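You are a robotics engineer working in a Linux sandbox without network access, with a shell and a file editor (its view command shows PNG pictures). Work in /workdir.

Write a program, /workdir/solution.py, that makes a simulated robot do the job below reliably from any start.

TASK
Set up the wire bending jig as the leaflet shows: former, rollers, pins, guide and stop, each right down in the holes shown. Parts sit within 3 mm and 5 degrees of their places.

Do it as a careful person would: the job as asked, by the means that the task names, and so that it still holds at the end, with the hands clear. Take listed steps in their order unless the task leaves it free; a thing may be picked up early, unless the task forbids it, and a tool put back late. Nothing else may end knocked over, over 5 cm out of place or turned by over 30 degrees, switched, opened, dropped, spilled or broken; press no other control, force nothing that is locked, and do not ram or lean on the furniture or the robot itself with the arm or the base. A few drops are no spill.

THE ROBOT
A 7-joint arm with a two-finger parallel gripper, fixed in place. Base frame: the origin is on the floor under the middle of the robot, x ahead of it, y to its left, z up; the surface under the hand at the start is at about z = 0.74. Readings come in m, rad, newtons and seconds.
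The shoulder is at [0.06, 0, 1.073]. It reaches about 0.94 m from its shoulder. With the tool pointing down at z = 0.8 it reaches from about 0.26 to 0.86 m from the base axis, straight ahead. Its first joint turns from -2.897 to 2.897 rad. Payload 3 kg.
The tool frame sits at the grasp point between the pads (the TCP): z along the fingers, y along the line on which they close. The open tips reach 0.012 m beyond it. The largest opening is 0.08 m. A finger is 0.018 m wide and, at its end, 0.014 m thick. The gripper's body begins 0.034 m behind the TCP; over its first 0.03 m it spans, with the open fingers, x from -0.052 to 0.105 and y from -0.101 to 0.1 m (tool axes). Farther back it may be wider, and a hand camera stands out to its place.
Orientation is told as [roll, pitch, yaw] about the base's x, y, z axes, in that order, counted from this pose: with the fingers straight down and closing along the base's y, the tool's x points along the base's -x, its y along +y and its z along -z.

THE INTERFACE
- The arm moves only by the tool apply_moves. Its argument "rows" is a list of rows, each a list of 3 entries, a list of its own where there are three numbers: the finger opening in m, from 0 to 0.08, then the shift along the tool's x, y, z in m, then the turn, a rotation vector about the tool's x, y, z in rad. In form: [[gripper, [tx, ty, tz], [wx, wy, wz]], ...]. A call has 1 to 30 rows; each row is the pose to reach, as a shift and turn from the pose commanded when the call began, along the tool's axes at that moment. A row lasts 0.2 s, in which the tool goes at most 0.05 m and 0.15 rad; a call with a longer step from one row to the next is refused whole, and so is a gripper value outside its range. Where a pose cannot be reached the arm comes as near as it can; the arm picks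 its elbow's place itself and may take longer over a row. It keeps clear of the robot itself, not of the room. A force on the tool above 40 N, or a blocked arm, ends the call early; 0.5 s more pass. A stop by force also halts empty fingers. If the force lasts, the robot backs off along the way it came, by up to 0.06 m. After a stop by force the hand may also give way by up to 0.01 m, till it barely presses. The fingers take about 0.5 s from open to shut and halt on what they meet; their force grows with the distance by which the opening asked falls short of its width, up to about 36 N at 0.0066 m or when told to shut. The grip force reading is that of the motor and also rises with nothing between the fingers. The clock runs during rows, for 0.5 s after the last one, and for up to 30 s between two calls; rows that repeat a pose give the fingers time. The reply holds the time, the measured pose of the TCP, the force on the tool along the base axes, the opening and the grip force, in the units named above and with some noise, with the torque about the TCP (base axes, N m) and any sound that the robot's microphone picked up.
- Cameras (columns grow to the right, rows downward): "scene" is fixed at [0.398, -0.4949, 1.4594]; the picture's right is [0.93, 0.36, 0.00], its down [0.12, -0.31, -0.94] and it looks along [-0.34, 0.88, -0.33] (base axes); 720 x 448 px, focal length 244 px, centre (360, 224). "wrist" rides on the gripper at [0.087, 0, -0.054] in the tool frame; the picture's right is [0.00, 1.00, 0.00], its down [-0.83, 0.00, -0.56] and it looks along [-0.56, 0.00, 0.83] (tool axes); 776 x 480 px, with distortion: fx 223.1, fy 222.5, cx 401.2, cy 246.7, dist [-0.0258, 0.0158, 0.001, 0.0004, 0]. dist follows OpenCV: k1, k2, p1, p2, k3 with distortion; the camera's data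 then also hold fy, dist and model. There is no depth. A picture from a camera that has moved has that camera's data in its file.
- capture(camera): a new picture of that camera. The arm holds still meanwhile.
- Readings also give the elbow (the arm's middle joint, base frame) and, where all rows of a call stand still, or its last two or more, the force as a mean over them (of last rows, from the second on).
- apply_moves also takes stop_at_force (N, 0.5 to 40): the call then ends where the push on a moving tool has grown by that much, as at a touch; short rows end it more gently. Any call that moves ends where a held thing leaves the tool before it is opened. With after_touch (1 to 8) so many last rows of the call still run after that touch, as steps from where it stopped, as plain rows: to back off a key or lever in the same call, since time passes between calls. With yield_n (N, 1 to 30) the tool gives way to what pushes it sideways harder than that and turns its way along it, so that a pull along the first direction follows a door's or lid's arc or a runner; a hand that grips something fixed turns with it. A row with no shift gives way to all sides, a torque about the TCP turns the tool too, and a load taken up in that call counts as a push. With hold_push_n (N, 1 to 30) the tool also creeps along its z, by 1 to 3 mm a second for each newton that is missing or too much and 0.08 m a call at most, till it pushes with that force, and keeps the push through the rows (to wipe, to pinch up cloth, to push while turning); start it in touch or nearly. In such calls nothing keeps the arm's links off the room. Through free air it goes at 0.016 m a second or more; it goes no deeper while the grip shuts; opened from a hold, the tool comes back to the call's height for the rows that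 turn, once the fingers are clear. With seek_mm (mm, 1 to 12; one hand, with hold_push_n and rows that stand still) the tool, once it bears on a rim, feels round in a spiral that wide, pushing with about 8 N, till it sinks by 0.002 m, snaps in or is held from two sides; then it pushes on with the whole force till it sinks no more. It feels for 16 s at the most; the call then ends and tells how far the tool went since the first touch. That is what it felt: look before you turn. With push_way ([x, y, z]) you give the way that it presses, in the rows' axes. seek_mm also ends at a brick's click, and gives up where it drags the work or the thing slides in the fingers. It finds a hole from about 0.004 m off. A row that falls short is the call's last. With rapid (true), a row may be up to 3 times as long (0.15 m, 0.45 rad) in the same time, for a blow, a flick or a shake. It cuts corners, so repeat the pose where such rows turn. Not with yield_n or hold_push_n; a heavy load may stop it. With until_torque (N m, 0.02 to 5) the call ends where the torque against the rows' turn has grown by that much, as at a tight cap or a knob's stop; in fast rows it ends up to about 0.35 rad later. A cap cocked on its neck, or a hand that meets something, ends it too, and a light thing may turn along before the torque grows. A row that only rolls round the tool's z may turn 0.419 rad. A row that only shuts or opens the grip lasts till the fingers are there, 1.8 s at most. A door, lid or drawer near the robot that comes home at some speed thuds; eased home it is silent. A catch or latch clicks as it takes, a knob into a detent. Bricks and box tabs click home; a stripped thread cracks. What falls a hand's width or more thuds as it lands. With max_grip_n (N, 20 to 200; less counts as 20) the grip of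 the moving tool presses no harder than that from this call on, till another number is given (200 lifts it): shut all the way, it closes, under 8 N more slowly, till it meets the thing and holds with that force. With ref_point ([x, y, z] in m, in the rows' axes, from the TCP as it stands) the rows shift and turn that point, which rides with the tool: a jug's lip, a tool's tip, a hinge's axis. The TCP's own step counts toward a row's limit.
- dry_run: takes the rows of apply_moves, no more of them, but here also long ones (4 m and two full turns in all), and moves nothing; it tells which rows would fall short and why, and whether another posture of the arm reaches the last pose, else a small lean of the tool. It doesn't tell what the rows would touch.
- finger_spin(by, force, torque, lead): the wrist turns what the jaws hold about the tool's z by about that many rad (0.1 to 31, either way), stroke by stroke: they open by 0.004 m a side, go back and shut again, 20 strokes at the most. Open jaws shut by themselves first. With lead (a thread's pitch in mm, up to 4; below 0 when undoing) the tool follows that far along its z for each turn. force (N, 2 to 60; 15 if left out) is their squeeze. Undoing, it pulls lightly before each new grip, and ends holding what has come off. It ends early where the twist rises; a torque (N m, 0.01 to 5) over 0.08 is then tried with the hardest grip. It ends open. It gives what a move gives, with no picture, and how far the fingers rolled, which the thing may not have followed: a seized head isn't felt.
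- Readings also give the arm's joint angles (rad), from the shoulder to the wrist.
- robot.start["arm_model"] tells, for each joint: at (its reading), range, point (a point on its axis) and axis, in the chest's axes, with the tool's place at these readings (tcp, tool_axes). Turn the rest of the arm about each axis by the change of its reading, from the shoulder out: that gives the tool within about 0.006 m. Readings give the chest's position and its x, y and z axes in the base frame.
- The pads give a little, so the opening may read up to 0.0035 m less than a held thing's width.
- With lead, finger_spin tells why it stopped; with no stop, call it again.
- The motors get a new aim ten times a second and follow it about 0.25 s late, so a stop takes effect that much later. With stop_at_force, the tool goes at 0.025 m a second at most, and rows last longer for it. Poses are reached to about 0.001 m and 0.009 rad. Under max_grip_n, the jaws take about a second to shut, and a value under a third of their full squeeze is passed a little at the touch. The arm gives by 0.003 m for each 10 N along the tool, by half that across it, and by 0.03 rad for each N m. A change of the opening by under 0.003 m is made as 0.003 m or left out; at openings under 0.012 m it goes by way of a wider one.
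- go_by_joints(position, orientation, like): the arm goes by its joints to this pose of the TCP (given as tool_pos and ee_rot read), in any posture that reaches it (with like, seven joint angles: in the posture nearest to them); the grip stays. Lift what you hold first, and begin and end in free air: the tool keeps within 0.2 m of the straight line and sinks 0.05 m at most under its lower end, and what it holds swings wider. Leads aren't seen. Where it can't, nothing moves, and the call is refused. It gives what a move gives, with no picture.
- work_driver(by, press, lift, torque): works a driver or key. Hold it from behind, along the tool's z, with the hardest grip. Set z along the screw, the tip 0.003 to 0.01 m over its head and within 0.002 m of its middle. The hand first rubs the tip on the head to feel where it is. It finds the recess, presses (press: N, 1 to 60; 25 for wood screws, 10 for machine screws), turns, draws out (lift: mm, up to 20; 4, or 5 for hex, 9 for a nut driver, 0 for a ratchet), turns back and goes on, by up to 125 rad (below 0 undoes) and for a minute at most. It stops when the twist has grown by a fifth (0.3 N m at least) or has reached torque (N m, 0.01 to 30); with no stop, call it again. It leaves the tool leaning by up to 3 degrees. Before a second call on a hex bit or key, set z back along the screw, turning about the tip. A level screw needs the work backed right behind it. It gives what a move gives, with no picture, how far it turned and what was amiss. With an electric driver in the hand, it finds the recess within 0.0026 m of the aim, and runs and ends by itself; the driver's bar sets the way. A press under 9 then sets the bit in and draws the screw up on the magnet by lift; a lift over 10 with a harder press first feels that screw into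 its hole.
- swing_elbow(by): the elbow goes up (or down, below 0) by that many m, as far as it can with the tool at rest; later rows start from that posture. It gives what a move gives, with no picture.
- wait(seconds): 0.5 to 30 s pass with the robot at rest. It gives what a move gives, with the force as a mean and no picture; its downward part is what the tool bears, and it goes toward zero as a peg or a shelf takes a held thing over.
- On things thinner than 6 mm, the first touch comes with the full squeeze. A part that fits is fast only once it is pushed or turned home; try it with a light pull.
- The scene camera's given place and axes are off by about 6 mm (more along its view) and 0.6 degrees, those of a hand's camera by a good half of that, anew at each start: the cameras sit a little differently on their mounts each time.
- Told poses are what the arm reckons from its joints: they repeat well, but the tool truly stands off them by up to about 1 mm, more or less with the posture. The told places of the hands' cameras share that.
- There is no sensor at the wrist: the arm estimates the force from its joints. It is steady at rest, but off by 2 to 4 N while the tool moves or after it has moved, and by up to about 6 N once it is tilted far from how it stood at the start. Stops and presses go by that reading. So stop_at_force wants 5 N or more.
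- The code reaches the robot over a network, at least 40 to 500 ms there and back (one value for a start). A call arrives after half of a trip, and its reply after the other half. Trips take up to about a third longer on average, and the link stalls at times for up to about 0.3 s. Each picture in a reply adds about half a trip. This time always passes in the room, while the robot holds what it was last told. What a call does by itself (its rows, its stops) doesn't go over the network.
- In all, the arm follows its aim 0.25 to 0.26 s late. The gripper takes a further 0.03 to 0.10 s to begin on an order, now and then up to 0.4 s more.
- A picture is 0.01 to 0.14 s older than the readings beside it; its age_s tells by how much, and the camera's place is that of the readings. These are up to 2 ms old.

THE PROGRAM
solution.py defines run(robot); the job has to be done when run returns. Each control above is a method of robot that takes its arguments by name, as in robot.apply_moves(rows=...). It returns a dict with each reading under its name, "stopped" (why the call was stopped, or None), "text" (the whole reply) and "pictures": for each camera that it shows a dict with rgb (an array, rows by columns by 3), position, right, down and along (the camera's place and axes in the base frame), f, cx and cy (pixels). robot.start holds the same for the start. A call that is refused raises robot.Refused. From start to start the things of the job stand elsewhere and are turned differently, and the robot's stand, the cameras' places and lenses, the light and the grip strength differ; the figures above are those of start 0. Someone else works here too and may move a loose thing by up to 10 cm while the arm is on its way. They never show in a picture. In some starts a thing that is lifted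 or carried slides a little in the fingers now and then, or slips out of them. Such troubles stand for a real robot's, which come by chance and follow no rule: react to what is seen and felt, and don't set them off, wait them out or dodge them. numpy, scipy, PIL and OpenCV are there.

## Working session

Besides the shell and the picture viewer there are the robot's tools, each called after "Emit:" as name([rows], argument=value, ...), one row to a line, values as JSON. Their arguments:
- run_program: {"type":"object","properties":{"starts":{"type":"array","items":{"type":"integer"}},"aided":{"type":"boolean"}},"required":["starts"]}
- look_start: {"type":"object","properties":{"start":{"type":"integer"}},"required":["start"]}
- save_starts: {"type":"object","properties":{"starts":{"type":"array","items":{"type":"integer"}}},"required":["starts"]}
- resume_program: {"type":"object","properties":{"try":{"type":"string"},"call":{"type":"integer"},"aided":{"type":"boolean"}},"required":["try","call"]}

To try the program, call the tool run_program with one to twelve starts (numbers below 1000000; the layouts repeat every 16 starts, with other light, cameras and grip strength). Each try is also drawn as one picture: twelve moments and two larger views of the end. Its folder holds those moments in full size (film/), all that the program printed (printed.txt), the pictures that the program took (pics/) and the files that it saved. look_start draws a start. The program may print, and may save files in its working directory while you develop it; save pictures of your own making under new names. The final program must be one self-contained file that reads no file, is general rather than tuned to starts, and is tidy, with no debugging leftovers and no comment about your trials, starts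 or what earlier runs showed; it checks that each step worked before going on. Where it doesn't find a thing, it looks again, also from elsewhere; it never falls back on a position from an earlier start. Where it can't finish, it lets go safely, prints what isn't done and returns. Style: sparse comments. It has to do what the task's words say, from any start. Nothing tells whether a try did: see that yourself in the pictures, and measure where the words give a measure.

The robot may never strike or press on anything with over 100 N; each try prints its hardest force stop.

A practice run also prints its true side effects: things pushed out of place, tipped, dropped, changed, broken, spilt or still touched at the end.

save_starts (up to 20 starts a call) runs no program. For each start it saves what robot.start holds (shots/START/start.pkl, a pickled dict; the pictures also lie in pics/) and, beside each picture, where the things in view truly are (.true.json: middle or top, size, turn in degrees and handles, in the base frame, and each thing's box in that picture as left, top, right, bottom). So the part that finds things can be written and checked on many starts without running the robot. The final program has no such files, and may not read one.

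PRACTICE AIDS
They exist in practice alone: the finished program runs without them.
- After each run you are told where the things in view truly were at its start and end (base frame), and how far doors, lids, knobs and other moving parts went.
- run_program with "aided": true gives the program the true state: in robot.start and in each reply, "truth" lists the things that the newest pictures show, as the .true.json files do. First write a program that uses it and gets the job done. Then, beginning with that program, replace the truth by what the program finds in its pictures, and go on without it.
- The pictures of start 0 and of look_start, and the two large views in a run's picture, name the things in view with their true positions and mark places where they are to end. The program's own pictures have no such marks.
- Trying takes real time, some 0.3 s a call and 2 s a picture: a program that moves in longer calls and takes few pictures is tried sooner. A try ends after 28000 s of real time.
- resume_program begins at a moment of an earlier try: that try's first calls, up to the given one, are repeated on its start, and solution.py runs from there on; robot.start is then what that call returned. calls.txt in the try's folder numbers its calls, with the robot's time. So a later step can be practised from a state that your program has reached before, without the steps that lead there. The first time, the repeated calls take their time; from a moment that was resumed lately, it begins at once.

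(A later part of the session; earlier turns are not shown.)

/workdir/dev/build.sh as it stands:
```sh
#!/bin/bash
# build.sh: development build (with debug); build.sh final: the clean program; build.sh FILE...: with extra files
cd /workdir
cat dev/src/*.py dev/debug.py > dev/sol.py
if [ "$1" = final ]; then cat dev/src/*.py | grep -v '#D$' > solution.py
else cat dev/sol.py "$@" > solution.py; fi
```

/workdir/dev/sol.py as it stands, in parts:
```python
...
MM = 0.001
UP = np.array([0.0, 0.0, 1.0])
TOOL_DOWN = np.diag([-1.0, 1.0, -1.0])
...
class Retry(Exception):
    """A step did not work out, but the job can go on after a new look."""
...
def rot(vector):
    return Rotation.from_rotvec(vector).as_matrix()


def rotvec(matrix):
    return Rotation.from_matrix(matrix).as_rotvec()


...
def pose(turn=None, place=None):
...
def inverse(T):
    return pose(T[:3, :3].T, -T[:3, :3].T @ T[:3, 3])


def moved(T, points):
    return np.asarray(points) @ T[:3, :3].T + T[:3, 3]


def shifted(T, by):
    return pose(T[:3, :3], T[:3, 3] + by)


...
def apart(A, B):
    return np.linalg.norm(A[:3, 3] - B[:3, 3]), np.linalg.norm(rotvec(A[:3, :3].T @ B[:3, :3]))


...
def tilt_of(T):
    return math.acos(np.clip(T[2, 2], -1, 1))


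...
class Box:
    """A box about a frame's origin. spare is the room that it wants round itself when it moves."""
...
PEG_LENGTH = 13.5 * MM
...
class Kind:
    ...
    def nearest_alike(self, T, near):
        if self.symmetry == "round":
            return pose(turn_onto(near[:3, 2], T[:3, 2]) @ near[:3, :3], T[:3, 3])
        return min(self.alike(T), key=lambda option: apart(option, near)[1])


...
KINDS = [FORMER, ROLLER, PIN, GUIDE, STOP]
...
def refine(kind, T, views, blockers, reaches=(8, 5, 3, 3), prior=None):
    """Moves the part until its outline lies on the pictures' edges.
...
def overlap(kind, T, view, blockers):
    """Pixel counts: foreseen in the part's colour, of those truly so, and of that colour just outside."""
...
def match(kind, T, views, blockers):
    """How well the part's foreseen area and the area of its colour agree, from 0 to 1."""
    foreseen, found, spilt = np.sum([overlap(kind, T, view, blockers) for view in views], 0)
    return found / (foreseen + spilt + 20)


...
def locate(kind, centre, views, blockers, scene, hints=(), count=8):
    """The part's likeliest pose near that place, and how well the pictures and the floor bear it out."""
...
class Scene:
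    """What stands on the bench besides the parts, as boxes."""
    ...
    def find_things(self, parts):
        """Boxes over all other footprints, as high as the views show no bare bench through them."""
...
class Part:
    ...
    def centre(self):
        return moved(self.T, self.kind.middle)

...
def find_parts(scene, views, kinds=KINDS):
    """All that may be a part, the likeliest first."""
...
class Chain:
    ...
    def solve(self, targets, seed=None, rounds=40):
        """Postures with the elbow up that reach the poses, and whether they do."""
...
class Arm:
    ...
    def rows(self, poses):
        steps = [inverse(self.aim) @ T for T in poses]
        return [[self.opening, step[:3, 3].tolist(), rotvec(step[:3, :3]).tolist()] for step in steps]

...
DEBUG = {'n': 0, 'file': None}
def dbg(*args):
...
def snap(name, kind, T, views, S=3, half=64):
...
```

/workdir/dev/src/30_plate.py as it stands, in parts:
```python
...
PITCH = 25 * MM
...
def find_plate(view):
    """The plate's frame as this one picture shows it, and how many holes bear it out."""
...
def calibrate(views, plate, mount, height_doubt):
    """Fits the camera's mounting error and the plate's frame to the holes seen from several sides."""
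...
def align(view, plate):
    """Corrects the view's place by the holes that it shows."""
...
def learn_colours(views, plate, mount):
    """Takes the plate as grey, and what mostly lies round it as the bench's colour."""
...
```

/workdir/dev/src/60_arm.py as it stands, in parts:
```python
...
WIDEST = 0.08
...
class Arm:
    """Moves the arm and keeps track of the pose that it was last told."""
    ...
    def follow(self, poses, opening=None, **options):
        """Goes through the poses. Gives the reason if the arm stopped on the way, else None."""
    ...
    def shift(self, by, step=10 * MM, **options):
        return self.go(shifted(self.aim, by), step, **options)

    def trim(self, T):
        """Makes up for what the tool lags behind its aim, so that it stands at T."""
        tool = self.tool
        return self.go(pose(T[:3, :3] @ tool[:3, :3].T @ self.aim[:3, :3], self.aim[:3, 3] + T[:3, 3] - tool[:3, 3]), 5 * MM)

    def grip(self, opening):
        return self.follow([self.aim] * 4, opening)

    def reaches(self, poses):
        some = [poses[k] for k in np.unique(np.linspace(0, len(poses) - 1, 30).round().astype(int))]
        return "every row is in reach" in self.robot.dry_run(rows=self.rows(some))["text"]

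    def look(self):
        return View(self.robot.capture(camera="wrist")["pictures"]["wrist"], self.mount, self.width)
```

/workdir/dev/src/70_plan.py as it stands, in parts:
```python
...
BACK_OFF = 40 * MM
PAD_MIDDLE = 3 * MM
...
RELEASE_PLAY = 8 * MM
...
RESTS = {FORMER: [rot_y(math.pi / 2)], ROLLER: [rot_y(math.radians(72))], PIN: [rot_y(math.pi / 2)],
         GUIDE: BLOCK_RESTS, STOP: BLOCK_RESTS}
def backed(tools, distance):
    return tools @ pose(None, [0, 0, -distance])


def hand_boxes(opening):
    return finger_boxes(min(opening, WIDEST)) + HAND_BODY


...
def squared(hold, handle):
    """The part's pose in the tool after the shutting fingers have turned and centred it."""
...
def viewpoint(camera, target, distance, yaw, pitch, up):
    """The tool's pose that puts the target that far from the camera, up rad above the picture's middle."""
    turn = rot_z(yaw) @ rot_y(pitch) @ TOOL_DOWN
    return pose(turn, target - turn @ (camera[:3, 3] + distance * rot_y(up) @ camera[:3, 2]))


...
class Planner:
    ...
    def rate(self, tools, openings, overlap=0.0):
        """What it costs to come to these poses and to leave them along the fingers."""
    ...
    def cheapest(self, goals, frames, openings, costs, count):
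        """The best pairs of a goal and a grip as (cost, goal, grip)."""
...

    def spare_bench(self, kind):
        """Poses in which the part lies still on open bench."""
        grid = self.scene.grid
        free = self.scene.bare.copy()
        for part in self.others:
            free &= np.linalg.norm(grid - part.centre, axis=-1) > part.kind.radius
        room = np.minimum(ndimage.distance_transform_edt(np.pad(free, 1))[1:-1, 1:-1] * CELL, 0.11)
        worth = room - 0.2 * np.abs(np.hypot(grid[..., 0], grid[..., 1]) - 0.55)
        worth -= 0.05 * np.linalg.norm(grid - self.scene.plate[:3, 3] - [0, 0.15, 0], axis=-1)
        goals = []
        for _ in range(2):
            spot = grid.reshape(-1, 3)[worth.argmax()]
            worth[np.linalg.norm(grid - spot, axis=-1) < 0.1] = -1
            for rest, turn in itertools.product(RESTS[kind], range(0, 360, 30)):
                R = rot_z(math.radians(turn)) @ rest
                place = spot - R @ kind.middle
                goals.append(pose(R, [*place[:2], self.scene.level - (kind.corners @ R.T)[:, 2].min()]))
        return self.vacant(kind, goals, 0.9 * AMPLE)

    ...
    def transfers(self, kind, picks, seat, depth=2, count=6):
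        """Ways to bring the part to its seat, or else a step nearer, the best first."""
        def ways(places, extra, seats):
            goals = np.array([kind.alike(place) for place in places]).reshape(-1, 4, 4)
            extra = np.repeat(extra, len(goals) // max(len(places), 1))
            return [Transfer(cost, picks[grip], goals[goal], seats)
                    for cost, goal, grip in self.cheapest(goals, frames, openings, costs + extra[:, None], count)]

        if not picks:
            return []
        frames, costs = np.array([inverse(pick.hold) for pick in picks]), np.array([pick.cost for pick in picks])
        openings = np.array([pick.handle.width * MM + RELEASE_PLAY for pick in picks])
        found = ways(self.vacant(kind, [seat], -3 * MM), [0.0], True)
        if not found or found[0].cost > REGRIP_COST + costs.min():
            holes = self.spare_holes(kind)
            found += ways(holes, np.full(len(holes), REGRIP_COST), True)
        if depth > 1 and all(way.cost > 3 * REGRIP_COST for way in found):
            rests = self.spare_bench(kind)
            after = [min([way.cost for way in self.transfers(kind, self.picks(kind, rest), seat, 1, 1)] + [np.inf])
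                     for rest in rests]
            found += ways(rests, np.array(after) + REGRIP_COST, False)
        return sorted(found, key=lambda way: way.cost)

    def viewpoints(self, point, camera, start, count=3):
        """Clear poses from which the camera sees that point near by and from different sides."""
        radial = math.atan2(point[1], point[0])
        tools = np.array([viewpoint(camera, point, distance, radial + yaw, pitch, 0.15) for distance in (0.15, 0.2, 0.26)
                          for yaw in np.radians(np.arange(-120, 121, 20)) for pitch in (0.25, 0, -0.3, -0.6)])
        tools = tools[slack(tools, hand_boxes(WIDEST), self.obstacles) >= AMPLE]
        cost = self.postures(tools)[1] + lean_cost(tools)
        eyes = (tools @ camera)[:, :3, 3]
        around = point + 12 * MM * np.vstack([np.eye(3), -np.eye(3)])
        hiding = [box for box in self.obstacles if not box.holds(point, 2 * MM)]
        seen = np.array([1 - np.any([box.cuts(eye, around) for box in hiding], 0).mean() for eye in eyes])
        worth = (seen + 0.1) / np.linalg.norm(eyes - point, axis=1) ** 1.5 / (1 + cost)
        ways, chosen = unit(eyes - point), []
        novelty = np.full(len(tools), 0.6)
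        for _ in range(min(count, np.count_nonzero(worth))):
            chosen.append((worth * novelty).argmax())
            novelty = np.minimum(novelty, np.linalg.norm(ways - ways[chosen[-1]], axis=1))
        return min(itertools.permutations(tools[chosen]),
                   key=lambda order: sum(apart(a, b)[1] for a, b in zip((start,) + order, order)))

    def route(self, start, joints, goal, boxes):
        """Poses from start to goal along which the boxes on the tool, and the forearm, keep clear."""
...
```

View /workdir/v/a.png

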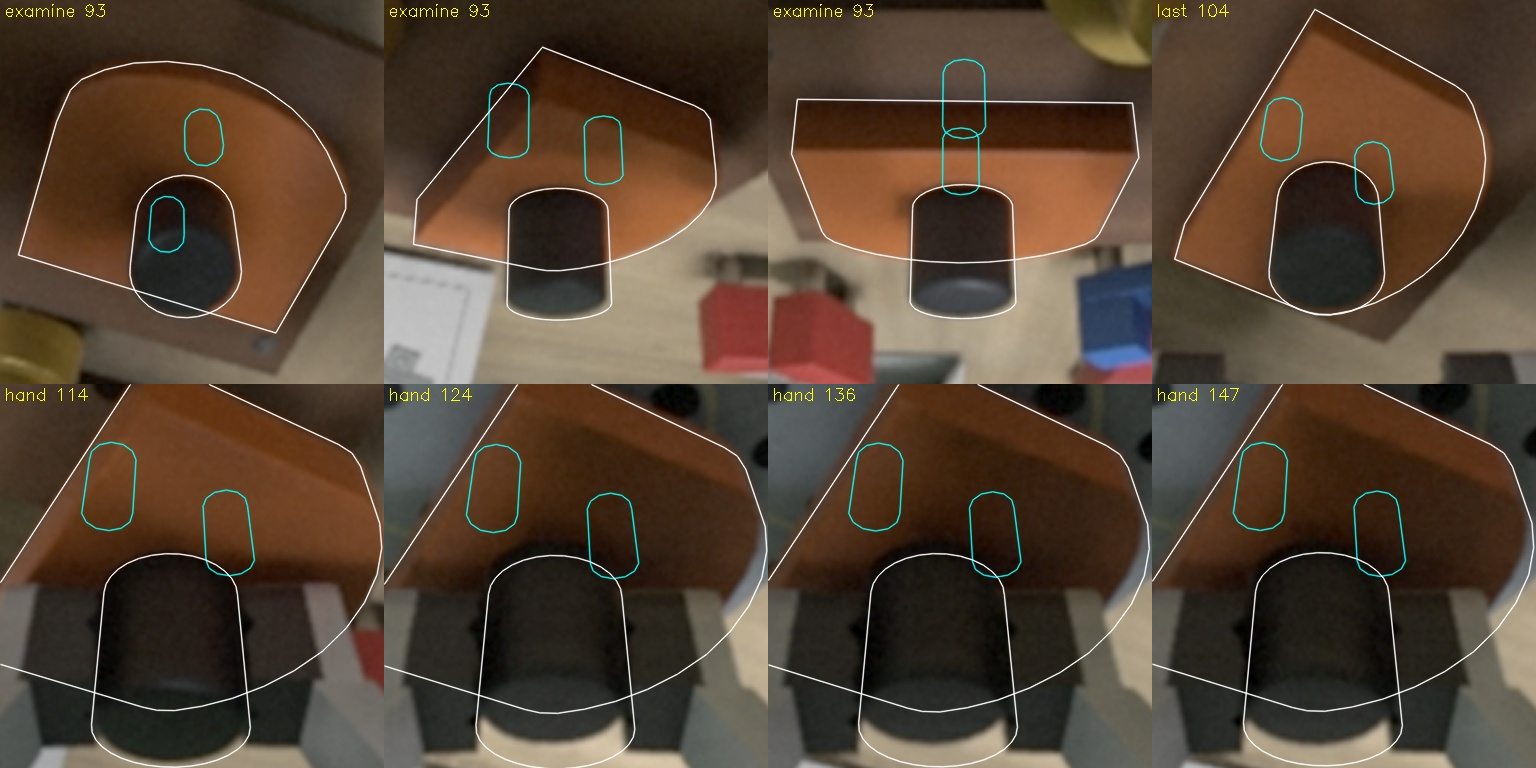

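```bash
cd /workdir; cat > dev/src/80_job.py <<'E'


# ---------------------------------------------------------------- the job

SLOTS = [(kind, place) for kind in KINDS for place in kind.places]
CRUISE = 1.0
FINGERTIPS = 12 * MM
TOUCH = 8
PUSH = 12
TRIES = 10
PLATE_VIEWS = [(0.2, -1.5, 0), (0.2, 0, -0.25), (0.2, 1.5, 0), (0.19, 0, 0.35)]
SURVEYS = [[(0.42, -0.1), (0.42, 0.2), (0.42, 0.45), (0.42, 0.7),
            (0.68, 0.72), (0.68, 0.55), (0.68, 0.35), (0.68, 0.15), (0.68, -0.1)],
           [(0.55, -0.3), (0.36, -0.35), (0.34, 0.05), (0.34, 0.32), (0.34, 0.58), (0.55, 0.6), (0.55, 0.3), (0.55, 0.05)]]


def trust(kind, T, axes, pivot, shifts, turns, sag=0.0):
    """A prior for refine: the part is at T, give or take shifts along the axes (mm), turns about the pivot and a sag."""
    lever = np.eye(6)
    lever[:3, 3:] = np.cross(moved(T, kind.middle) - pivot, np.eye(3))
    spread = lever @ np.kron(np.eye(2), axes) @ np.diag([*np.array(shifts) * MM, *turns])
    doubt = spread @ spread.T
    doubt[2, 2] += (sag * MM) ** 2
    return T, np.linalg.inv(doubt)


def sits(kind, seat, views, blockers):
    """Whether the views show such a part right down in that seat."""
    prior = trust(kind, seat, np.eye(3), seat[:3, 3], (0.4, 0.4, 5), (0.015, 0.015, 0.015))
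    T, agree = refine(kind, seat, views, blockers, (5, 3, 3), prior)
    fit = match(kind, T, views, blockers)
    dbg('sits', kind.name, 'agree %.2f fit %.2f' % (agree, fit), (T[:3, 3] - seat[:3, 3]) * 1000, 'tilt %.1f' % np.degrees(tilt_of(T)))  #D
    snap('sits', kind, T, views)  #D
    return apart(T, seat)[0] < 1.8 * MM and agree > 0.45 and fit > 0.7


def fit_in_hand(kind, hold, view, doubt):
    """The part's pose in the tool, and its fit. A slide, or a slide with a turn, is assumed only if it fits clearly better."""
    T, axes, pads = view.tool @ hold, view.tool[:3, :3], moved(view.tool, PAD_MIDDLE * UP)
    still = trust(kind, T, axes, pads, doubt * np.array([0.6, 0.4, 0.6]), doubt * np.array([0.01, 0.02, 0.02]))
    slid = trust(kind, T, axes, pads, (0.6, 0.4, 0.6), (0.01, 0.025, 0.02), 6)
    turned = trust(kind, T, axes, pads, (2, 0.4, 2), (0.03, 0.3, 0.15), 6)
    best = (-np.inf, T, 0.0)
    for prior, sags, pitches, handicap in ((still, [0], [0], 0), (slid, [0, 4, 8, 12], [0], 0.12),
                                           (turned, [0, 6], np.arange(-4, 5) * 0.2, 0.35)):
        for sag, pitch in itertools.product(sags, pitches):
            guess = pose(rot(pitch * axes[:, 1]), pads - sag * MM * UP) @ pose(None, -pads) @ T
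            seen, agree = refine(kind, guess, [view], [], (4, 3, 3) if prior is still else (8, 5, 3, 3), prior)
            fit = match(kind, seen, [view], [])
            if agree + 2 * fit - handicap > best[0]:
                best = (agree + 2 * fit - handicap, seen, fit)
                dbg('  hand', handicap, 'agree %.2f fit %.2f' % (agree, fit), (seen[:3, 3] - T[:3, 3]) @ axes * 1000, rotvec(seen[:3, :3] @ T[:3, :3].T) @ axes, 'width %.1f' % (view.opening * 1000))  #D
    snap('hand', kind, best[1], [view])  #D
    return inverse(view.tool) @ best[1], best[2]


class Job:
    def __init__(self, robot):
        self.arm = Arm(robot)
        self.chance = np.random.default_rng(0)
        self.plate = self.scene = None
        self.parts = []
        self.seated = [None] * len(SLOTS)
        self.carried = self.grip = None
        self.failed_picks = []

    @property
    def loose(self):
        return [part for part in self.parts if part not in self.seated]

    def seat(self, slot):
        return self.plate @ SLOTS[slot][1]

    def planner(self, without=None):
        return Planner(self.arm.chain, self.scene, [part for part in self.parts if part is not without])

    def blockers(self, without):
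        return self.scene.blockers + [box for part in self.parts if part is not without for box in part.boxes]

    # ---- going places

    def go(self, goal, **options):
        reason = self.arm.go(goal, **options)
        if reason:
            raise Retry(reason)

    def travel(self, goal):
        """Goes round all that is known to stand in the way."""
        arm, boxes = self.arm, hand_boxes(self.arm.width)
        if self.carried:
            boxes = boxes + [Box(self.grip.hold @ box.frame, box.half, 8 * MM) for box in self.carried.kind.boxes]
        way = self.planner(self.carried).route(arm.aim, arm.joints, goal, boxes)
        if way is None or not arm.reaches(way):
            dbg('no way', way is None, goal[:3, 3], goal[:3, 2], arm.joints)  #D
            raise Retry("there is no clear way")
        reason = arm.follow(way + [goal])
        if reason:
            raise Retry(reason)

    def cruise(self, x, y):
        """Goes to a spot high over the bench, with the hand down and open."""
        goal = pose(TOOL_DOWN, [*np.array([x, y]) * min(1, 0.78 / math.hypot(x, y)), CRUISE])
        below = CRUISE - self.arm.aim[2, 3]
        if below > 10 * MM and self.scene:
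            self.travel(goal)
        elif below > 10 * MM:
            self.go(shifted(self.arm.aim, below * UP))
        self.go(goal, step=45 * MM, opening=WIDEST)

    # ---- looking

    def meet_plate(self):
        """Finds the plate, and learns the camera's true place and colours from it."""
        arm = self.arm
        plate, count = find_plate(arm.look())
        for y in (-0.1, 0.25, -0.45, 0.55):
            if count < 30:
                self.cruise(0.5, y)
                plate, count = find_plate(arm.look())
        if count < 30:
            raise Retry("the plate is not to be seen")
        self.cruise(*plate[:2, 3])
        views = []
        for distance, yaw, pitch in PLATE_VIEWS:
            self.go(viewpoint(arm.mount.told, plate[:3, 3], distance, yaw, pitch, 0.35), step=40 * MM)
            views.append(arm.look())
        plate = calibrate(views, plate, arm.mount, 50 * MM)
        learn_colours(views, plate, arm.mount)
        dbg('plate', plate[:3, 3] * 1000, arm.mount.error * 1000)  #D
        plate[2, 3] = self.feel_height(plate)
        self.plate = calibrate(views, plate, arm.mount, 0.05 * MM)
        dbg('plate', self.plate[:3, 3] * 1000, arm.mount.error * 1000)  #D

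    def feel_height(self, plate):
        """The height of the plate's top, by a light touch of the fingertips."""
        spot = pose(TOOL_DOWN, moved(plate, [PITCH / 2, PITCH / 2, FINGERTIPS]))
        self.go(shifted(spot, 50 * MM * UP), opening=0.015)
        self.go(shifted(spot, 10 * MM * UP), step=10 * MM)
        touched = self.arm.shift(-20 * MM * UP, 1.2 * MM, stop_at_force=TOUCH)
        height = self.arm.tool[2, 3] - FINGERTIPS
        self.go(shifted(spot, 60 * MM * UP))
        if not touched or abs(height - plate[2, 3]) > 7 * MM:
            raise Retry("the plate is not where it was seen")
        return height

    def survey(self):
        """Maps the bench and finds the parts that are not yet seated, from more places if some are missing."""
        views, seated = [], [part for part in self.seated if part]
        kinds = [kind for kind in KINDS if sum(part.kind is kind for part in seated) < len(kind.places)]
        for spots in SURVEYS:
            for x, y in spots:
                self.cruise(x, self.plate[1, 3] + y)
                views.append(self.arm.look())
            scene, parts = Scene(self.plate, views), list(seated)
            for found in find_parts(scene, views, kinds) if kinds else []:
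                same = [np.linalg.norm(part.centre - found.centre) for part in parts if part.kind is found.kind]
                if len(same) < len(found.kind.places) and min(same + [1]) > 12 * MM:
                    parts.append(found)
            scene.find_things(parts)
            self.scene, self.parts = scene, parts
            dbg('survey', [(p.kind.name, p.centre.round(3).tolist(), round(np.degrees(tilt_of(p.T))), round(float(p.fit), 2)) for p in self.loose])  #D
            if len(parts) == len(SLOTS):
                break

    def look_round(self, point):
        views = []
        for tool in self.planner().viewpoints(point, self.arm.mount.told, self.arm.aim, self.chance.uniform(-0.17, 0.17)):
            self.travel(tool)
            if self.arm.opening < WIDEST:
                self.arm.grip(WIDEST)
            views.append(self.arm.look())
        if len(views) < 2:
            raise Retry("there is no room to look from")
        return views

    def examine(self, part):
        """Measures the part from near by, and makes sure that its neighbours are still where they were."""
        views = self.look_round(part.centre)
        T, fit = locate(part.kind, part.centre, views, self.blockers(part), self.scene, [part.T])
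        dbg('examine', part.kind.name, 'fit %.2f' % fit, T is not None and (T[:3, 3] * 1000, 'tilt %.1f' % np.degrees(tilt_of(T))))  #D
        T is None or snap('examine', part.kind, T, views)  #D
        if fit < 0.7:
            raise Retry(f"the {part.kind.name} is not where it was")
        part.T = T
        for other in self.loose:
            foreseen, found, _ = np.sum([overlap(other.kind, other.T, view, self.blockers(other)) for view in views], 0)
            if foreseen > 300 and found < 0.4 * foreseen:
                dbg('other', other.kind.name, foreseen, found)  #D
                snap('other', other.kind, other.T, views)  #D
                raise Retry(f"a {other.kind.name} is not where it was")
        self.book(part, views)

    def book(self, part, views):
        """Notes the part as seated if it is seen to sit in a free place of its kind."""
        for slot, (kind, _) in enumerate(SLOTS):
            near = kind is part.kind and not self.seated[slot] and apart(part.T, self.seat(slot))[0] < 7 * MM
            if near and sits(kind, self.seat(slot), views, self.blockers(part)):
                part.T, self.seated[slot] = self.seat(slot), part

    def look_in_hand(self, doubt):
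        kind, view = self.carried.kind, self.arm.look()
        hold, fit = fit_in_hand(kind, self.grip.hold, view, doubt)
        if fit < 0.6:
            raise Retry(f"the {kind.name} is not in the fingers as it should be")
        self.grip = self.grip._replace(hold=hold)
        return view

    def inspect(self):
        """Looks the seated parts over, and counts as loose any that is not right down in its place."""
        views = []
        for distance, yaw, pitch in PLATE_VIEWS:
            tool = viewpoint(self.arm.mount.told, self.plate[:3, 3] + 15 * MM * UP, distance, yaw, pitch, 0.35)
            self.travel(tool)
            self.arm.grip(WIDEST)
            views.append(self.arm.look())
        for slot, part in enumerate(self.seated):
            if part and not sits(part.kind, self.seat(slot), views, self.blockers(part)):
                self.seated[slot] = None

    # ---- handling

    def take(self, part, pick):
        arm, kind = self.arm, part.kind
        arm.grip(pick.opening)
        self.failed_picks.append(pick.tool)
        self.travel(backed(pick.tool, BACK_OFF))
        view, way_out = arm.look(), arm.aim
        prior = trust(kind, part.T, np.eye(3), part.centre, (0.6, 0.6, 0.4), (0.01, 0.01, 0.02))
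        T, agree = refine(kind, part.T, [view], self.blockers(part), (4, 3, 3), prior)
        fit = match(kind, T, [view], self.blockers(part))
        dbg('last look', 'agree %.2f fit %.2f' % (agree, fit), (T[:3, 3] - part.T[:3, 3]) * 1000)  #D
        snap('last', kind, T, [view])  #D
        if fit < 0.65 or apart(T, part.T)[0] > 3 * MM:
            raise Retry(f"the {kind.name} is not where it was")
        tool = shifted(pick.tool, moved(T, kind.middle) - part.centre)
        reason = arm.go(tool, 4 * MM, stop_at_force=TOUCH) or arm.trim(tool)
        hold = squared(inverse(arm.tool) @ T, pick.handle)
        reason = reason or arm.grip(0)
        dbg('closed', reason, 'width %.1f/%.1f' % (arm.width * 1000, pick.handle.width), arm.reading['grasp_force'], arm.reading['ft_force'], (arm.tool[:3, 3] - tool[:3, 3]) * 1000)  #D
        if reason or abs(arm.width / MM - pick.handle.width + 0.5) > 3:
            arm.grip(pick.opening)
            arm.go(way_out, 8 * MM)
            raise Retry(reason or f"the fingers did not shut well on the {kind.name}")
        self.failed_picks.pop()
        self.carried, self.grip = part, pick._replace(cost=0.0, hold=hold)
        self.go(shifted(arm.aim, BACK_OFF * UP), step=5 * MM)
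        self.look_in_hand(1.0)

    def insert(self, goal):
        """Lowers the pegs into their holes, feeling for them if need be. Tells whether they went in."""
        arm, planned = self.arm, goal @ inverse(self.grip.hold)
        self.travel(shifted(planned, (PEG_LENGTH + 45 * MM) * UP))
        self.go(shifted(planned, (PEG_LENGTH + 16 * MM) * UP), step=6 * MM)
        view = self.look_in_hand(0.3)
        goal = self.carried.kind.nearest_alike(goal, planned @ self.grip.hold)
        told = view.frame
        align(view, self.plate)
        tool = told @ inverse(view.frame) @ goal @ inverse(self.grip.hold)
        distance, angle = apart(tool, planned)
        if distance < 3 * MM and angle < 0.05:
            for height in (8 * MM, 4 * MM):
                arm.trim(shifted(tool, (PEG_LENGTH + height) * UP))
                dbg('trim', (arm.tool[:3, 3] - tool[:3, 3]) * 1000, rotvec(arm.tool[:3, :3] @ tool[:3, :3].T))  #D
            reason = arm.shift(-(PEG_LENGTH + 12 * MM) * UP, 1.5 * MM, stop_at_force=PUSH)
            first = arm.tool[2, 3]
            dbg('insert', self.carried.kind.name, reason and reason[:30], (arm.tool[:3, 3] - tool[:3, 3]) * 1000, arm.reading['ft_force'])  #D
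            if first - tool[2, 3] > 2 * MM:
                arm.follow([arm.aim] * 5, hold_push_n=PUSH, seek_mm=4, push_way=(-UP @ arm.aim[:3, :3]).tolist())
                dbg('SEEK', (arm.tool[:3, 3] - tool[:3, 3]) * 1000, arm.reading['ft_force'], arm.reading['stopped'])  #D
            if arm.tool[2, 3] < max(tool[2, 3] + 6 * MM, first - 8 * MM):
                return True
        self.go(shifted(arm.aim, 25 * MM * UP), step=5 * MM)
        return False

    def lay_down(self, goal):
        tool = goal @ inverse(self.grip.hold)
        self.travel(shifted(tool, BACK_OFF * UP))
        self.arm.go(shifted(tool, -3 * MM * UP), 2.5 * MM, stop_at_force=6)
        dbg('laid', (self.arm.tool[:3, 3] - tool[:3, 3]) * 1000, self.arm.reading['ft_force'])  #D
        return True

    def release(self):
        arm = self.arm
        self.carried.T = arm.tool @ self.grip.hold
        self.carried = None
        arm.grip(arm.width + RELEASE_PLAY)
        self.go(backed(arm.aim, BACK_OFF), step=8 * MM)

    def deliver(self, way, seat):
        """Sets the part down as planned, or elsewhere if that no longer suits the way it lies in the fingers."""
        kind, planner = self.carried.kind, self.planner(self.carried)
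        for _ in range(5):
            goal = kind.nearest_alike(way.goal, way.goal @ inverse(way.pick.hold) @ self.grip.hold)
            if np.isinf(planner.rate((goal @ inverse(self.grip.hold))[None], np.array([self.arm.width + RELEASE_PLAY]), 1.5 * MM)[0]):
                ways = planner.transfers(kind, [self.grip], seat)
                dbg('replan', ways and (ways[0].cost, ways[0].goal[:3, 3]))  #D
                if not ways:
                    break
                way, goal = ways[0], ways[0].goal
            if self.insert(goal) if way.seats else self.lay_down(goal):
                return self.release()
        raise Retry(f"the {kind.name} does not go into its place")

    def advance(self, slot):
        """Brings a part into that place, or a step nearer to it."""
        kind, seat = SLOTS[slot][0], self.seat(slot)
        spares = [part for part in self.loose if part.kind is kind]
        if not spares:
            raise Retry(f"no {kind.name} is to be seen")
        part = min(spares, key=lambda part: np.linalg.norm(part.centre - seat[:3, 3]))
        self.examine(part)
        if part in self.seated:
            return
        planner = self.planner(part)
        for source in (planner.picks, planner.askew_picks):
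            picks = [pick for pick in source(kind, part.T)
                     if all(np.greater(apart(pick.tool, tool), (5 * MM, 0.2)).any() for tool in self.failed_picks)]
            for way in planner.transfers(kind, picks, seat)[:1]:
                dbg('PLAN', kind.name, source.__name__, 'cost %.2f' % way.cost, tuple(way.pick.handle), 'z', way.pick.tool[:3, 2], 'goal', way.goal[:3, 3], way.seats, 'z', (way.goal @ inverse(way.pick.hold))[:3, 2])  #D
                self.take(part, way.pick)
                self.deliver(way, seat)
                return self.book(part, [self.arm.look()])
        self.failed_picks = []
        raise Retry(f"the {kind.name} cannot be reached")

    def empty_hand(self):
        """Lays a part that is still held on the open bench, or failing that on what is under it."""
        arm = self.arm
        if self.carried and arm.width < 8 * MM:
            self.carried = None
            arm.shift(30 * MM * UP)
        if self.carried:
            planner, hold = self.planner(self.carried), self.grip.hold
            goals = planner.spare_bench(self.carried.kind, [(arm.tool @ hold)[:3, :3]])
            best = planner.cheapest(goals, inverse(hold)[None], np.array([arm.width + RELEASE_PLAY]), np.zeros((len(goals), 1)), 1)
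            try:
                if not best:
                    raise Retry("there is no room on the bench")
                self.lay_down(goals[best[0][1]])
            except Retry:
                arm.shift((self.scene.level - arm.aim[2, 3]) * UP, 2.5 * MM, stop_at_force=6)
            self.release()

    def work(self):
        tries, fresh, inspected = [0] * len(SLOTS), False, False
        for _ in range(TRIES * len(SLOTS)):
            todo = [slot for slot in range(len(SLOTS)) if not self.seated[slot] and tries[slot] < TRIES]
            if inspected and not todo:
                break
            try:
                self.empty_hand()
                if self.plate is None:
                    self.meet_plate()
                if not fresh:
                    self.survey()
                fresh, inspected = True, False
                if todo:
                    tries[todo[0]] += 1
                    self.advance(todo[0])
                else:
                    self.inspect()
                    inspected = True
            except Retry as trouble:
                print(f"Looking again: {trouble}")
                dbg('RETRY', trouble)  #D
                fresh = False

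    def finish(self):
        """Leaves the hand empty and clear of everything, and tells what is not done."""
        try:
            self.empty_hand()
            self.cruise(0.45, self.arm.aim[1, 3])
        except Retry as trouble:
            print(f"Could not park the arm: {trouble}")
        missing = [kind.name for (kind, _), part in zip(SLOTS, self.seated) if not part]
        print(f"Not done: {', '.join(missing)}" if missing else "The jig is set up.")


def run(robot):
    job = Job(robot)
    DEBUG['job'] = job  #D
    try:
        job.work()
    finally:
        job.finish()
E
python - <<'E'
p='/workdir/dev/src/70_plan.py'; s=open(p).read()
s=s.replace("def spare_bench(self, kind):","def spare_bench(self, kind, rests):").replace("itertools.product(RESTS[kind], range","itertools.product(rests, range").replace("self.spare_bench(kind)","self.spare_bench(kind, RESTS[kind])")
s=s.replace('''        """Poses in which the part lies still on open bench."""''','''        """Poses on the open bench, with the part turned as one of the rests."""''')
s=s.replace("def viewpoints(self, point, camera, start, count=3):","def viewpoints(self, point, camera, start, twist, count=3):").replace("radial = math.atan2(point[1], point[0])","radial = math.atan2(point[1], point[0]) + twist")
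open(p,'w').write(s)
p='/workdir/dev/src/60_arm.py'; s=open(p).read()
s=s.replace('''        tool = self.tool
        return self.go(pose(T[:3, :3] @ tool[:3, :3].T @ self.aim[:3, :3], self.aim[:3, 3] + T[:3, 3] - tool[:3, 3]), 5 * MM)''','''        tool = self.tool
        lag = rot(0.5 * rotvec(self.aim[:3, :3] @ tool[:3, :3].T))
        return self.go(pose(lag @ T[:3, :3], T[:3, 3] + self.aim[:3, 3] - tool[:3, 3]), 5 * MM)''')
open(p,'w').write(s)
E
bash dev/build.sh; python -c "import solution"
```

```text
(no output)
```

Emit:
run_program(starts=[23,31])

```text
start 23: the program ran to its end; ended at 274 s after 151 calls; force stops 0; side effects: none; picture: runs/012_start23/film.png
truly, at the start (base frame, m): bow former middle [0.685, 0.41, 0.768], turned -90.0 degrees; brass roller middle [0.7, 0.286, 0.768], turned -90.0 degrees; brass roller middle [0.661, 0.343, 0.763], turned 52.0 degrees; bending pin middle [0.409, 0.362, 0.764], turned -119.0 degrees; bending pin middle [0.603, 0.23, 0.764], turned -19.0 degrees; wire guide middle [0.622, 0.479, 0.761], turned -146.0 degrees; stop block middle [0.734, 0.52, 0.761], turned 112.0 degrees; wing nut middle [0.395, 0.751, 0.937], turned -90.0 degrees; scrap tray middle [0.51, 0.605, 0.752], turned -90.0 degrees
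truly, at the end (base frame, m): bow former middle [0.625, 0.029, 0.77], turned -90.0 degrees; brass roller middle [0.7, 0.286, 0.768], turned -90.0 degrees; brass roller middle [0.661, 0.343, 0.763], turned 52.0 degrees; bending pin middle [0.409, 0.362, 0.764], turned -119.0 degrees; bending pin middle [0.603, 0.23, 0.764], turned -19.0 degrees; wire guide middle [0.622, 0.479, 0.761], turned -146.0 degrees; stop block middle [0.734, 0.52, 0.761], turned 112.0 degrees; bending jig leaflet middle [0.885, 0.228, 0.873], turned -89.0 degrees; scrap tray middle [0.51, 0.605, 0.752], turned -90.0 degrees

Looking again: there is no clear way
Looking again: there is no clear way
Looking again: there is no clear way
Looking again: there is no clear way
Looking again: there is no clear way
Looking again: there is no clear way
Looking again: there is no clear way
Looking again: there is no clear way
Looking again: there is no clear way
Looking again: there is no clear way
Looking again: there is no clear way
Looking again: there is no clear way
Looking again: there is no clear way
Looking again: there is no clear way
Looking again: there is no clear way
Looking again: there is no clear way
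Looking again: there is no clear way
Looking again: there is no clear way
Looking again: there is no clear way
Looking again: there is no clear way
Looking again: there is no clear way
Looking again: there is no clear way
Looking again: there is no clear way
Looking again: there is no clear way
Looking again: there is no clear way
Looking again: there is no clear way
Looking again: there is no clear way
Looking again: there is no clear way
Looking again: there is no clear way
Looking again: there is no clear way
Looking again: there is no clear way
Looking again: there is no clear way
Looking again: there is no clear way
Looking again: there is no clear way
Looking again: there is no clear way
Looking again: there is no clear way
Looking again: there is no clear way
Looking again: there is no clear way
Looking again: there is no clear way
Looking again: there is no clear way
Looking again: there is no clear way
Looking again: there is no clear way
Looking again: there is no clear way
Looking again: there is no clear way
Looking again: there is no clear way
Looking again: there is no clear way
Looking again: there is no clear way
Looking again: there is no clear way
Looking again: there is no clear way
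Looking again: there is no clear way
Looking again: there is no clear way
Looking again: there is no clear way
Looking again: there is no clear way
Looking again: there is no clear way
Looking again: there is no clear way
Looking again: there is no clear way
Looking again: there is no clear way
Looking again: there is no clear way
Looking again: there is no clear way
Looking again: there is no clear way
Looking again: there is no clear way
Looking again: there is no clear way
Looking again: there is no clear way
Looking again: there is no clear way
Looking again: there is no clear way
Could not park the arm: there is no clear way
Not done: roller, roller, pin, pin, guide, stop

start 31: the program ran to its end; ended at 644 s after 369 calls; force stops 0; side effects: none; picture: runs/012_start31/film.png
truly, at the start (base frame, m): bow former middle [0.735, 0.26, 0.768], turned -90.0 degrees; brass roller middle [0.75, 0.136, 0.768], turned -90.0 degrees; brass roller middle [0.713, -0.004, 0.764], turned -9.0 degrees; bending pin middle [0.59, 0.074, 0.764], turned -136.0 degrees; bending pin middle [0.605, 0.015, 0.764], turned 29.0 degrees; wire guide middle [0.657, 0.192, 0.758], turned 3.0 degrees; stop block middle [0.418, 0.018, 0.761], turned 46.0 degrees; scrap tray middle [0.56, 0.455, 0.752], turned -90.0 degrees
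truly, at the end (base frame, m): bow former middle [0.675, -0.121, 0.77], turned -90.0 degrees; brass roller middle [0.75, 0.136, 0.768], turned -90.0 degrees; brass roller middle [0.713, -0.004, 0.764], turned -9.0 degrees; bending pin middle [0.59, 0.074, 0.764], turned -136.0 degrees; bending pin middle [0.605, 0.015, 0.764], turned 29.0 degrees; wire guide middle [0.657, 0.192, 0.758], turned 3.0 degrees; stop block middle [0.418, 0.018, 0.761], turned 46.0 degrees; bending jig leaflet middle [0.943, 0.049, 0.873], turned -90.0 degrees; mesh tube middle [0.705, -0.385, 0.795], turned -90.0 degrees

Looking again: there is no clear way
Looking again: there is no clear way
Looking again: there is no clear way
Looking again: there is no clear way
Looking again: there is no clear way
Looking again: there is no clear way
Looking again: there is no clear way
Looking again: there is no clear way
Looking again: there is no clear way
Looking again: there is no clear way
Looking again: there is no clear way
Looking again: there is no clear way
Looking again: there is no clear way
Looking again: there is no clear way
Looking again: there is no clear way
Looking again: there is no clear way
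Looking again: there is no clear way
Looking again: there is no clear way
Looking again: there is no clear way
Looking again: there is no clear way
Looking again: there is no clear way
Looking again: there is no clear way
Looking again: there is no clear way
Looking again: there is no clear way
Looking again: there is no clear way
Looking again: there is no clear way
Looking again: there is no clear way
Looking again: there is no clear way
Looking again: there is no clear way
Looking again: there is no clear way
Looking again: there is no clear way
Looking again: there is no clear way
Looking again: there is no clear way
Looking again: there is no clear way
Looking again: there is no clear way
Looking again: there is no clear way
Looking again: there is no clear way
Looking again: there is no clear way
Looking again: there is no clear way
Looking again: there is no clear way
Looking again: there is no clear way
Looking again: there is no clear way
Looking again: there is no clear way
Looking again: there is no clear way
Looking again: there is no clear way
Looking again: there is no clear way
Looking again: there is no clear way
Looking again: there is no clear way
Looking again: there is no clear way
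Looking again: there is no clear way
Looking again: there is no clear way
Looking again: there is no clear way
Looking again: there is no clear way
Looking again: there is no clear way
Looking again: there is no clear way
Looking again: there is no clear way
Looking again: there is no clear way
Looking again: there is no clear way
Looking again: there is no clear way
Looking again: there is no clear way
Looking again: there is no clear way
Looking again: there is no clear way
Looking again: there is no clear way
Looking again: there is no clear way
Looking again: there is no clear way
Could not park the arm: there is no clear way
Not done: roller, roller, pin, pin, guide, stop
```

```bash
cd /workdir; head -24 runs/012_start23/debug.txt | cut -c1-220; head -24 runs/012_start31/debug.txt | cut -c1-220; tail -5 runs/012_start23/calls.txt | cut -c1-300
```

```text
  22.7 plate [624.735 -37.527 762.512] [-1.156 -1.933 -4.56   1.042 -1.819  3.2  ]
  32.7 plate [624.73  -37.529 760.01 ] [-1.151 -3.32  -2.513  0.943 -1.832  3.233]
  57.5 survey [('stop', [0.733, 0.52, 0.767], 1, 0.95), ('former', [0.684, 0.41, 0.764], 2, 0.93), ('roller', [0.7, 0.286, 0.774], 2, 0.91), ('roller', [0.659, 0.34, 0.768], 22, 0.91), ('pin', [0.603, 0.23, 0.77], 1, 0.8
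  94.0 examine former fit 0.93 (array([683.926, 406.232, 758.034]), 'tilt 0.8')
  94.0 PLAN former picks cost 0.04 (0, 24, 12.6, None, 21.6, 0) z [-0.003 -0.014 -1.   ] goal [0.625 0.025 0.76 ] True z [ 0.  0. -1.]
 106.4 last look agree 0.66 fit 0.95 [-0.08  -0.487 -0.417]
 113.0 closed None width 21.2/21.6 32.3 [0.1, -0.2, 0.4] [ 0.493 -0.037  0.235]
 115.8   hand 0 agree 0.81 fit 0.97 [ 0.545  0.502 -0.573] [-0.012  0.017 -0.007] width 21.2
 125.4   hand 0 agree 0.46 fit 0.86 [-0.106 -0.008 -0.031] [-0.    -0.     0.002] width 21.2
 125.4 align 32 [-0.06   0.094 -0.022] [ 0.001 -0.     0.   ]
 127.4 trim [-0.854 -0.048 21.136] [ 0.004 -0.003  0.003]
 128.5 trim [ 0.346  0.152 18.036] [ 0.004 -0.003  0.003]
 130.8 insert former stopped in row 8: the force on [ 0.646  0.652 13.636] [-0.3, -0.7, -3.0]
 135.1 SEEK [-0.354  0.052 -0.164] [0.5, 0.0, -1.6] stopped in row 5: it sank and bears again, or is held from two sides; the commanded pose is now the measured one
 139.0 sits former agree 0.55 fit 0.87 [ 0.141  0.782 -0.782] tilt 1.2
 157.3 no way False [0.703 0.264 0.853] [ 0.  0. -1.] [ 0.014  0.808  0.532  1.566 -0.468  0.892 -1.342]
 157.3 RETRY there is no clear way
 165.0 RETRY the arm fell short
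 185.2 RETRY the arm fell short
 204.3 RETRY the arm fell short
 226.1 survey [('stop', [0.733, 0.521, 0.768], 2, 0.95), ('roller', [0.659, 0.341, 0.769], 24, 0.91), ('roller', [0.7, 0.287, 0.775], 2, 0.91), ('pin', [0.602, 0.231, 0.77], 1, 0.86), ('guide', [0.621, 0.48, 0.768], 2, 0
 226.1 no way True [0.708 0.267 0.854] [ 0.  0. -1.] [-2.302 -0.915  1.751  1.754  0.951  1.332 -0.764]
 226.1 RETRY there is no clear way
 252.7 survey [('stop', [0.733, 0.521, 0.768], 2, 0.95), ('pin', [0.602, 0.231, 0.771], 1, 0.92), ('roller', [0.659, 0.34, 0.769], 27, 0.9), ('roller', [0.699, 0.287, 0.775], 2, 0.9), ('guide', [0.621, 0.48, 0.769], 3, 0
  20.3 plate [ 674.815 -188.116  761.622] [-2.113  2.067  0.985  4.648 -0.355 -0.712]
  30.8 plate [ 674.802 -188.116  760.007] [-2.109  1.195  2.294  4.614 -0.35  -0.736]
  58.0 survey [('guide', [0.657, 0.187, 0.763], 47, 0.96), ('roller', [0.713, -0.005, 0.77], 1, 0.94), ('former', [0.735, 0.259, 0.765], 2, 0.93), ('stop', [0.418, 0.017, 0.768], 0, 0.92), ('roller', [0.75, 0.135, 0.775]
  94.0 examine former fit 0.95 (array([734.446, 256.059, 758.394]), 'tilt 0.8')
  94.0 PLAN former picks cost 0.03 (0, 24, 12.6, None, 21.6, 0) z [-0.012  0.006 -1.   ] goal [ 0.675 -0.126  0.76 ] True z [ 0.  0. -1.]
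 109.2 last look agree 0.73 fit 0.91 [ 0.024 -0.522 -0.087]
 116.2 closed None width 21.3/21.6 32.2 [0.0, -0.4, -0.9] [ 0.509  0.243 -0.223]
 119.1   hand 0 agree 0.77 fit 0.98 [0.897 0.987 0.443] [-0.004  0.013 -0.007] width 21.3
 129.3   hand 0 agree 0.76 fit 0.97 [-0.105 -0.026  0.064] [ 0.001 -0.002 -0.001] width 21.3
 129.3 align 29 [-0.384  0.151  0.201] [ 0.     0.001 -0.   ]
 131.7 trim [ 0.159  0.167 21.658] [-0.002  0.005  0.001]
 132.9 trim [ 0.259 -0.233 17.058] [-0.004 -0.004  0.001]
 137.2 insert former stopped in row 17: the force o [-0.241  0.467 -0.542] [0.3, 0.6, -2.4]
 141.2 sits former agree 0.87 fit 0.92 [-0.262  0.656 -0.088] tilt 0.4
 158.7 no way False [ 0.707 -0.026  0.85 ] [ 0.  0. -1.] [-0.613  0.757  0.719  1.784 -0.649  0.85  -1.246]
 158.7 RETRY there is no clear way
 190.5 survey [('guide', [0.657, 0.187, 0.763], 46, 0.96), ('roller', [0.713, -0.005, 0.77], 1, 0.94), ('stop', [0.417, 0.018, 0.768], 0, 0.93), ('pin', [0.59, 0.074, 0.77], 1, 0.91), ('roller', [0.751, 0.135, 0.775], 1,
 190.5 no way True [ 0.735 -0.008  0.85 ] [ 0.  0. -1.] [-2.756 -0.813  2.021  1.545  0.757  1.269 -0.848]
 190.5 RETRY there is no clear way
 219.5 survey [('guide', [0.657, 0.187, 0.763], 44, 0.95), ('roller', [0.713, -0.005, 0.771], 1, 0.95), ('stop', [0.418, 0.017, 0.768], 0, 0.92), ('roller', [0.751, 0.135, 0.775], 3, 0.91), ('pin', [0.59, 0.074, 0.771], 
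 219.5 no way True [ 0.735 -0.009  0.85 ] [ 0.  0. -1.] [-2.658 -1.089  1.719  1.515  1.08   1.464 -0.97 ]
 219.5 RETRY there is no clear way
 249.0 survey [('guide', [0.657, 0.187, 0.763], 47, 0.95), ('roller', [0.713, -0.005, 0.771], 1, 0.95), ('stop', [0.418, 0.017, 0.768], 0, 0.93), ('roller', [0.751, 0.135, 0.775], 3, 0.91), ('pin', [0.59, 0.074, 0.771], 
 249.0 no way True [ 0.735 -0.003  0.85 ] [ 0.  0. -1.] [-2.648 -1.274  1.548  1.501  1.278  1.611 -1.018]
147 257.8 s dry_run
148 265.3 s apply_moves
149 272.1 s apply_moves
150 273.2 s apply_moves
151 273.4 s capture
```

```bash
cd /workdir; cat > dev/x1.py <<'E'

_follow = Arm.follow
def follow(self, poses, opening=None, **o):
    r = _follow(self, poses, opening, **o); dbg('   J', self.joints, self.tool[:3,3], 'mine', self.chain.solve(self.tool)[0][0]); return r
Arm.follow = follow
def reaches(self, poses):
    some = [poses[k] for k in np.unique(np.linspace(0, len(poses) - 1, 30).round().astype(int))]
    t = self.robot.dry_run(rows=self.rows(some))["text"]
    if "every row is in reach" not in t:
        dbg(t, self.chain.solve(poses[-1])); 
        r=self.robot.swing_elbow(by=0.3); dbg(r['text'])
        dbg(self.robot.dry_run(rows=self.rows(some))["text"])
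        raise SystemExit
    return True
Arm.reaches = reaches
Job.finish = lambda self: None
_run = run
def run(robot):
    try: _run(robot)
    except SystemExit: pass
E
bash dev/build.sh dev/x1.py
```

```text
(no output)
```

Emit:
run_program(starts=[23], aided=true)

```text
start 23: the program ran to its end; ended at 245 s after 119 calls; force stops 0; side effects: none; picture: runs/013_start23/film.png
truly, at the start (base frame, m): bow former middle [0.685, 0.41, 0.768], turned -90.0 degrees; brass roller middle [0.7, 0.286, 0.768], turned -90.0 degrees; brass roller middle [0.661, 0.343, 0.763], turned 52.0 degrees; bending pin middle [0.409, 0.362, 0.764], turned -119.0 degrees; bending pin middle [0.603, 0.23, 0.764], turned -19.0 degrees; wire guide middle [0.622, 0.479, 0.761], turned -146.0 degrees; stop block middle [0.734, 0.52, 0.761], turned 112.0 degrees; wing nut middle [0.395, 0.751, 0.937], turned -90.0 degrees; scrap tray middle [0.51, 0.605, 0.752], turned -90.0 degrees
truly, at the end (base frame, m): bow former middle [0.625, 0.029, 0.77], turned -90.0 degrees; brass roller middle [0.7, 0.286, 0.768], turned -90.0 degrees; brass roller middle [0.661, 0.343, 0.763], turned 52.0 degrees; bending pin middle [0.409, 0.362, 0.764], turned -119.0 degrees; bending pin middle [0.603, 0.23, 0.764], turned -19.0 degrees; wire guide middle [0.622, 0.479, 0.761], turned -146.0 degrees; stop block middle [0.734, 0.52, 0.761], turned 112.0 degrees; bending jig leaflet middle [0.885, 0.228, 0.873], turned -89.0 degrees; scrap tray middle [0.51, 0.605, 0.752], turned -90.0 degrees
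Looking again: stopped in row 8: the held thing left the tool; the commanded pose is now the measured one
```

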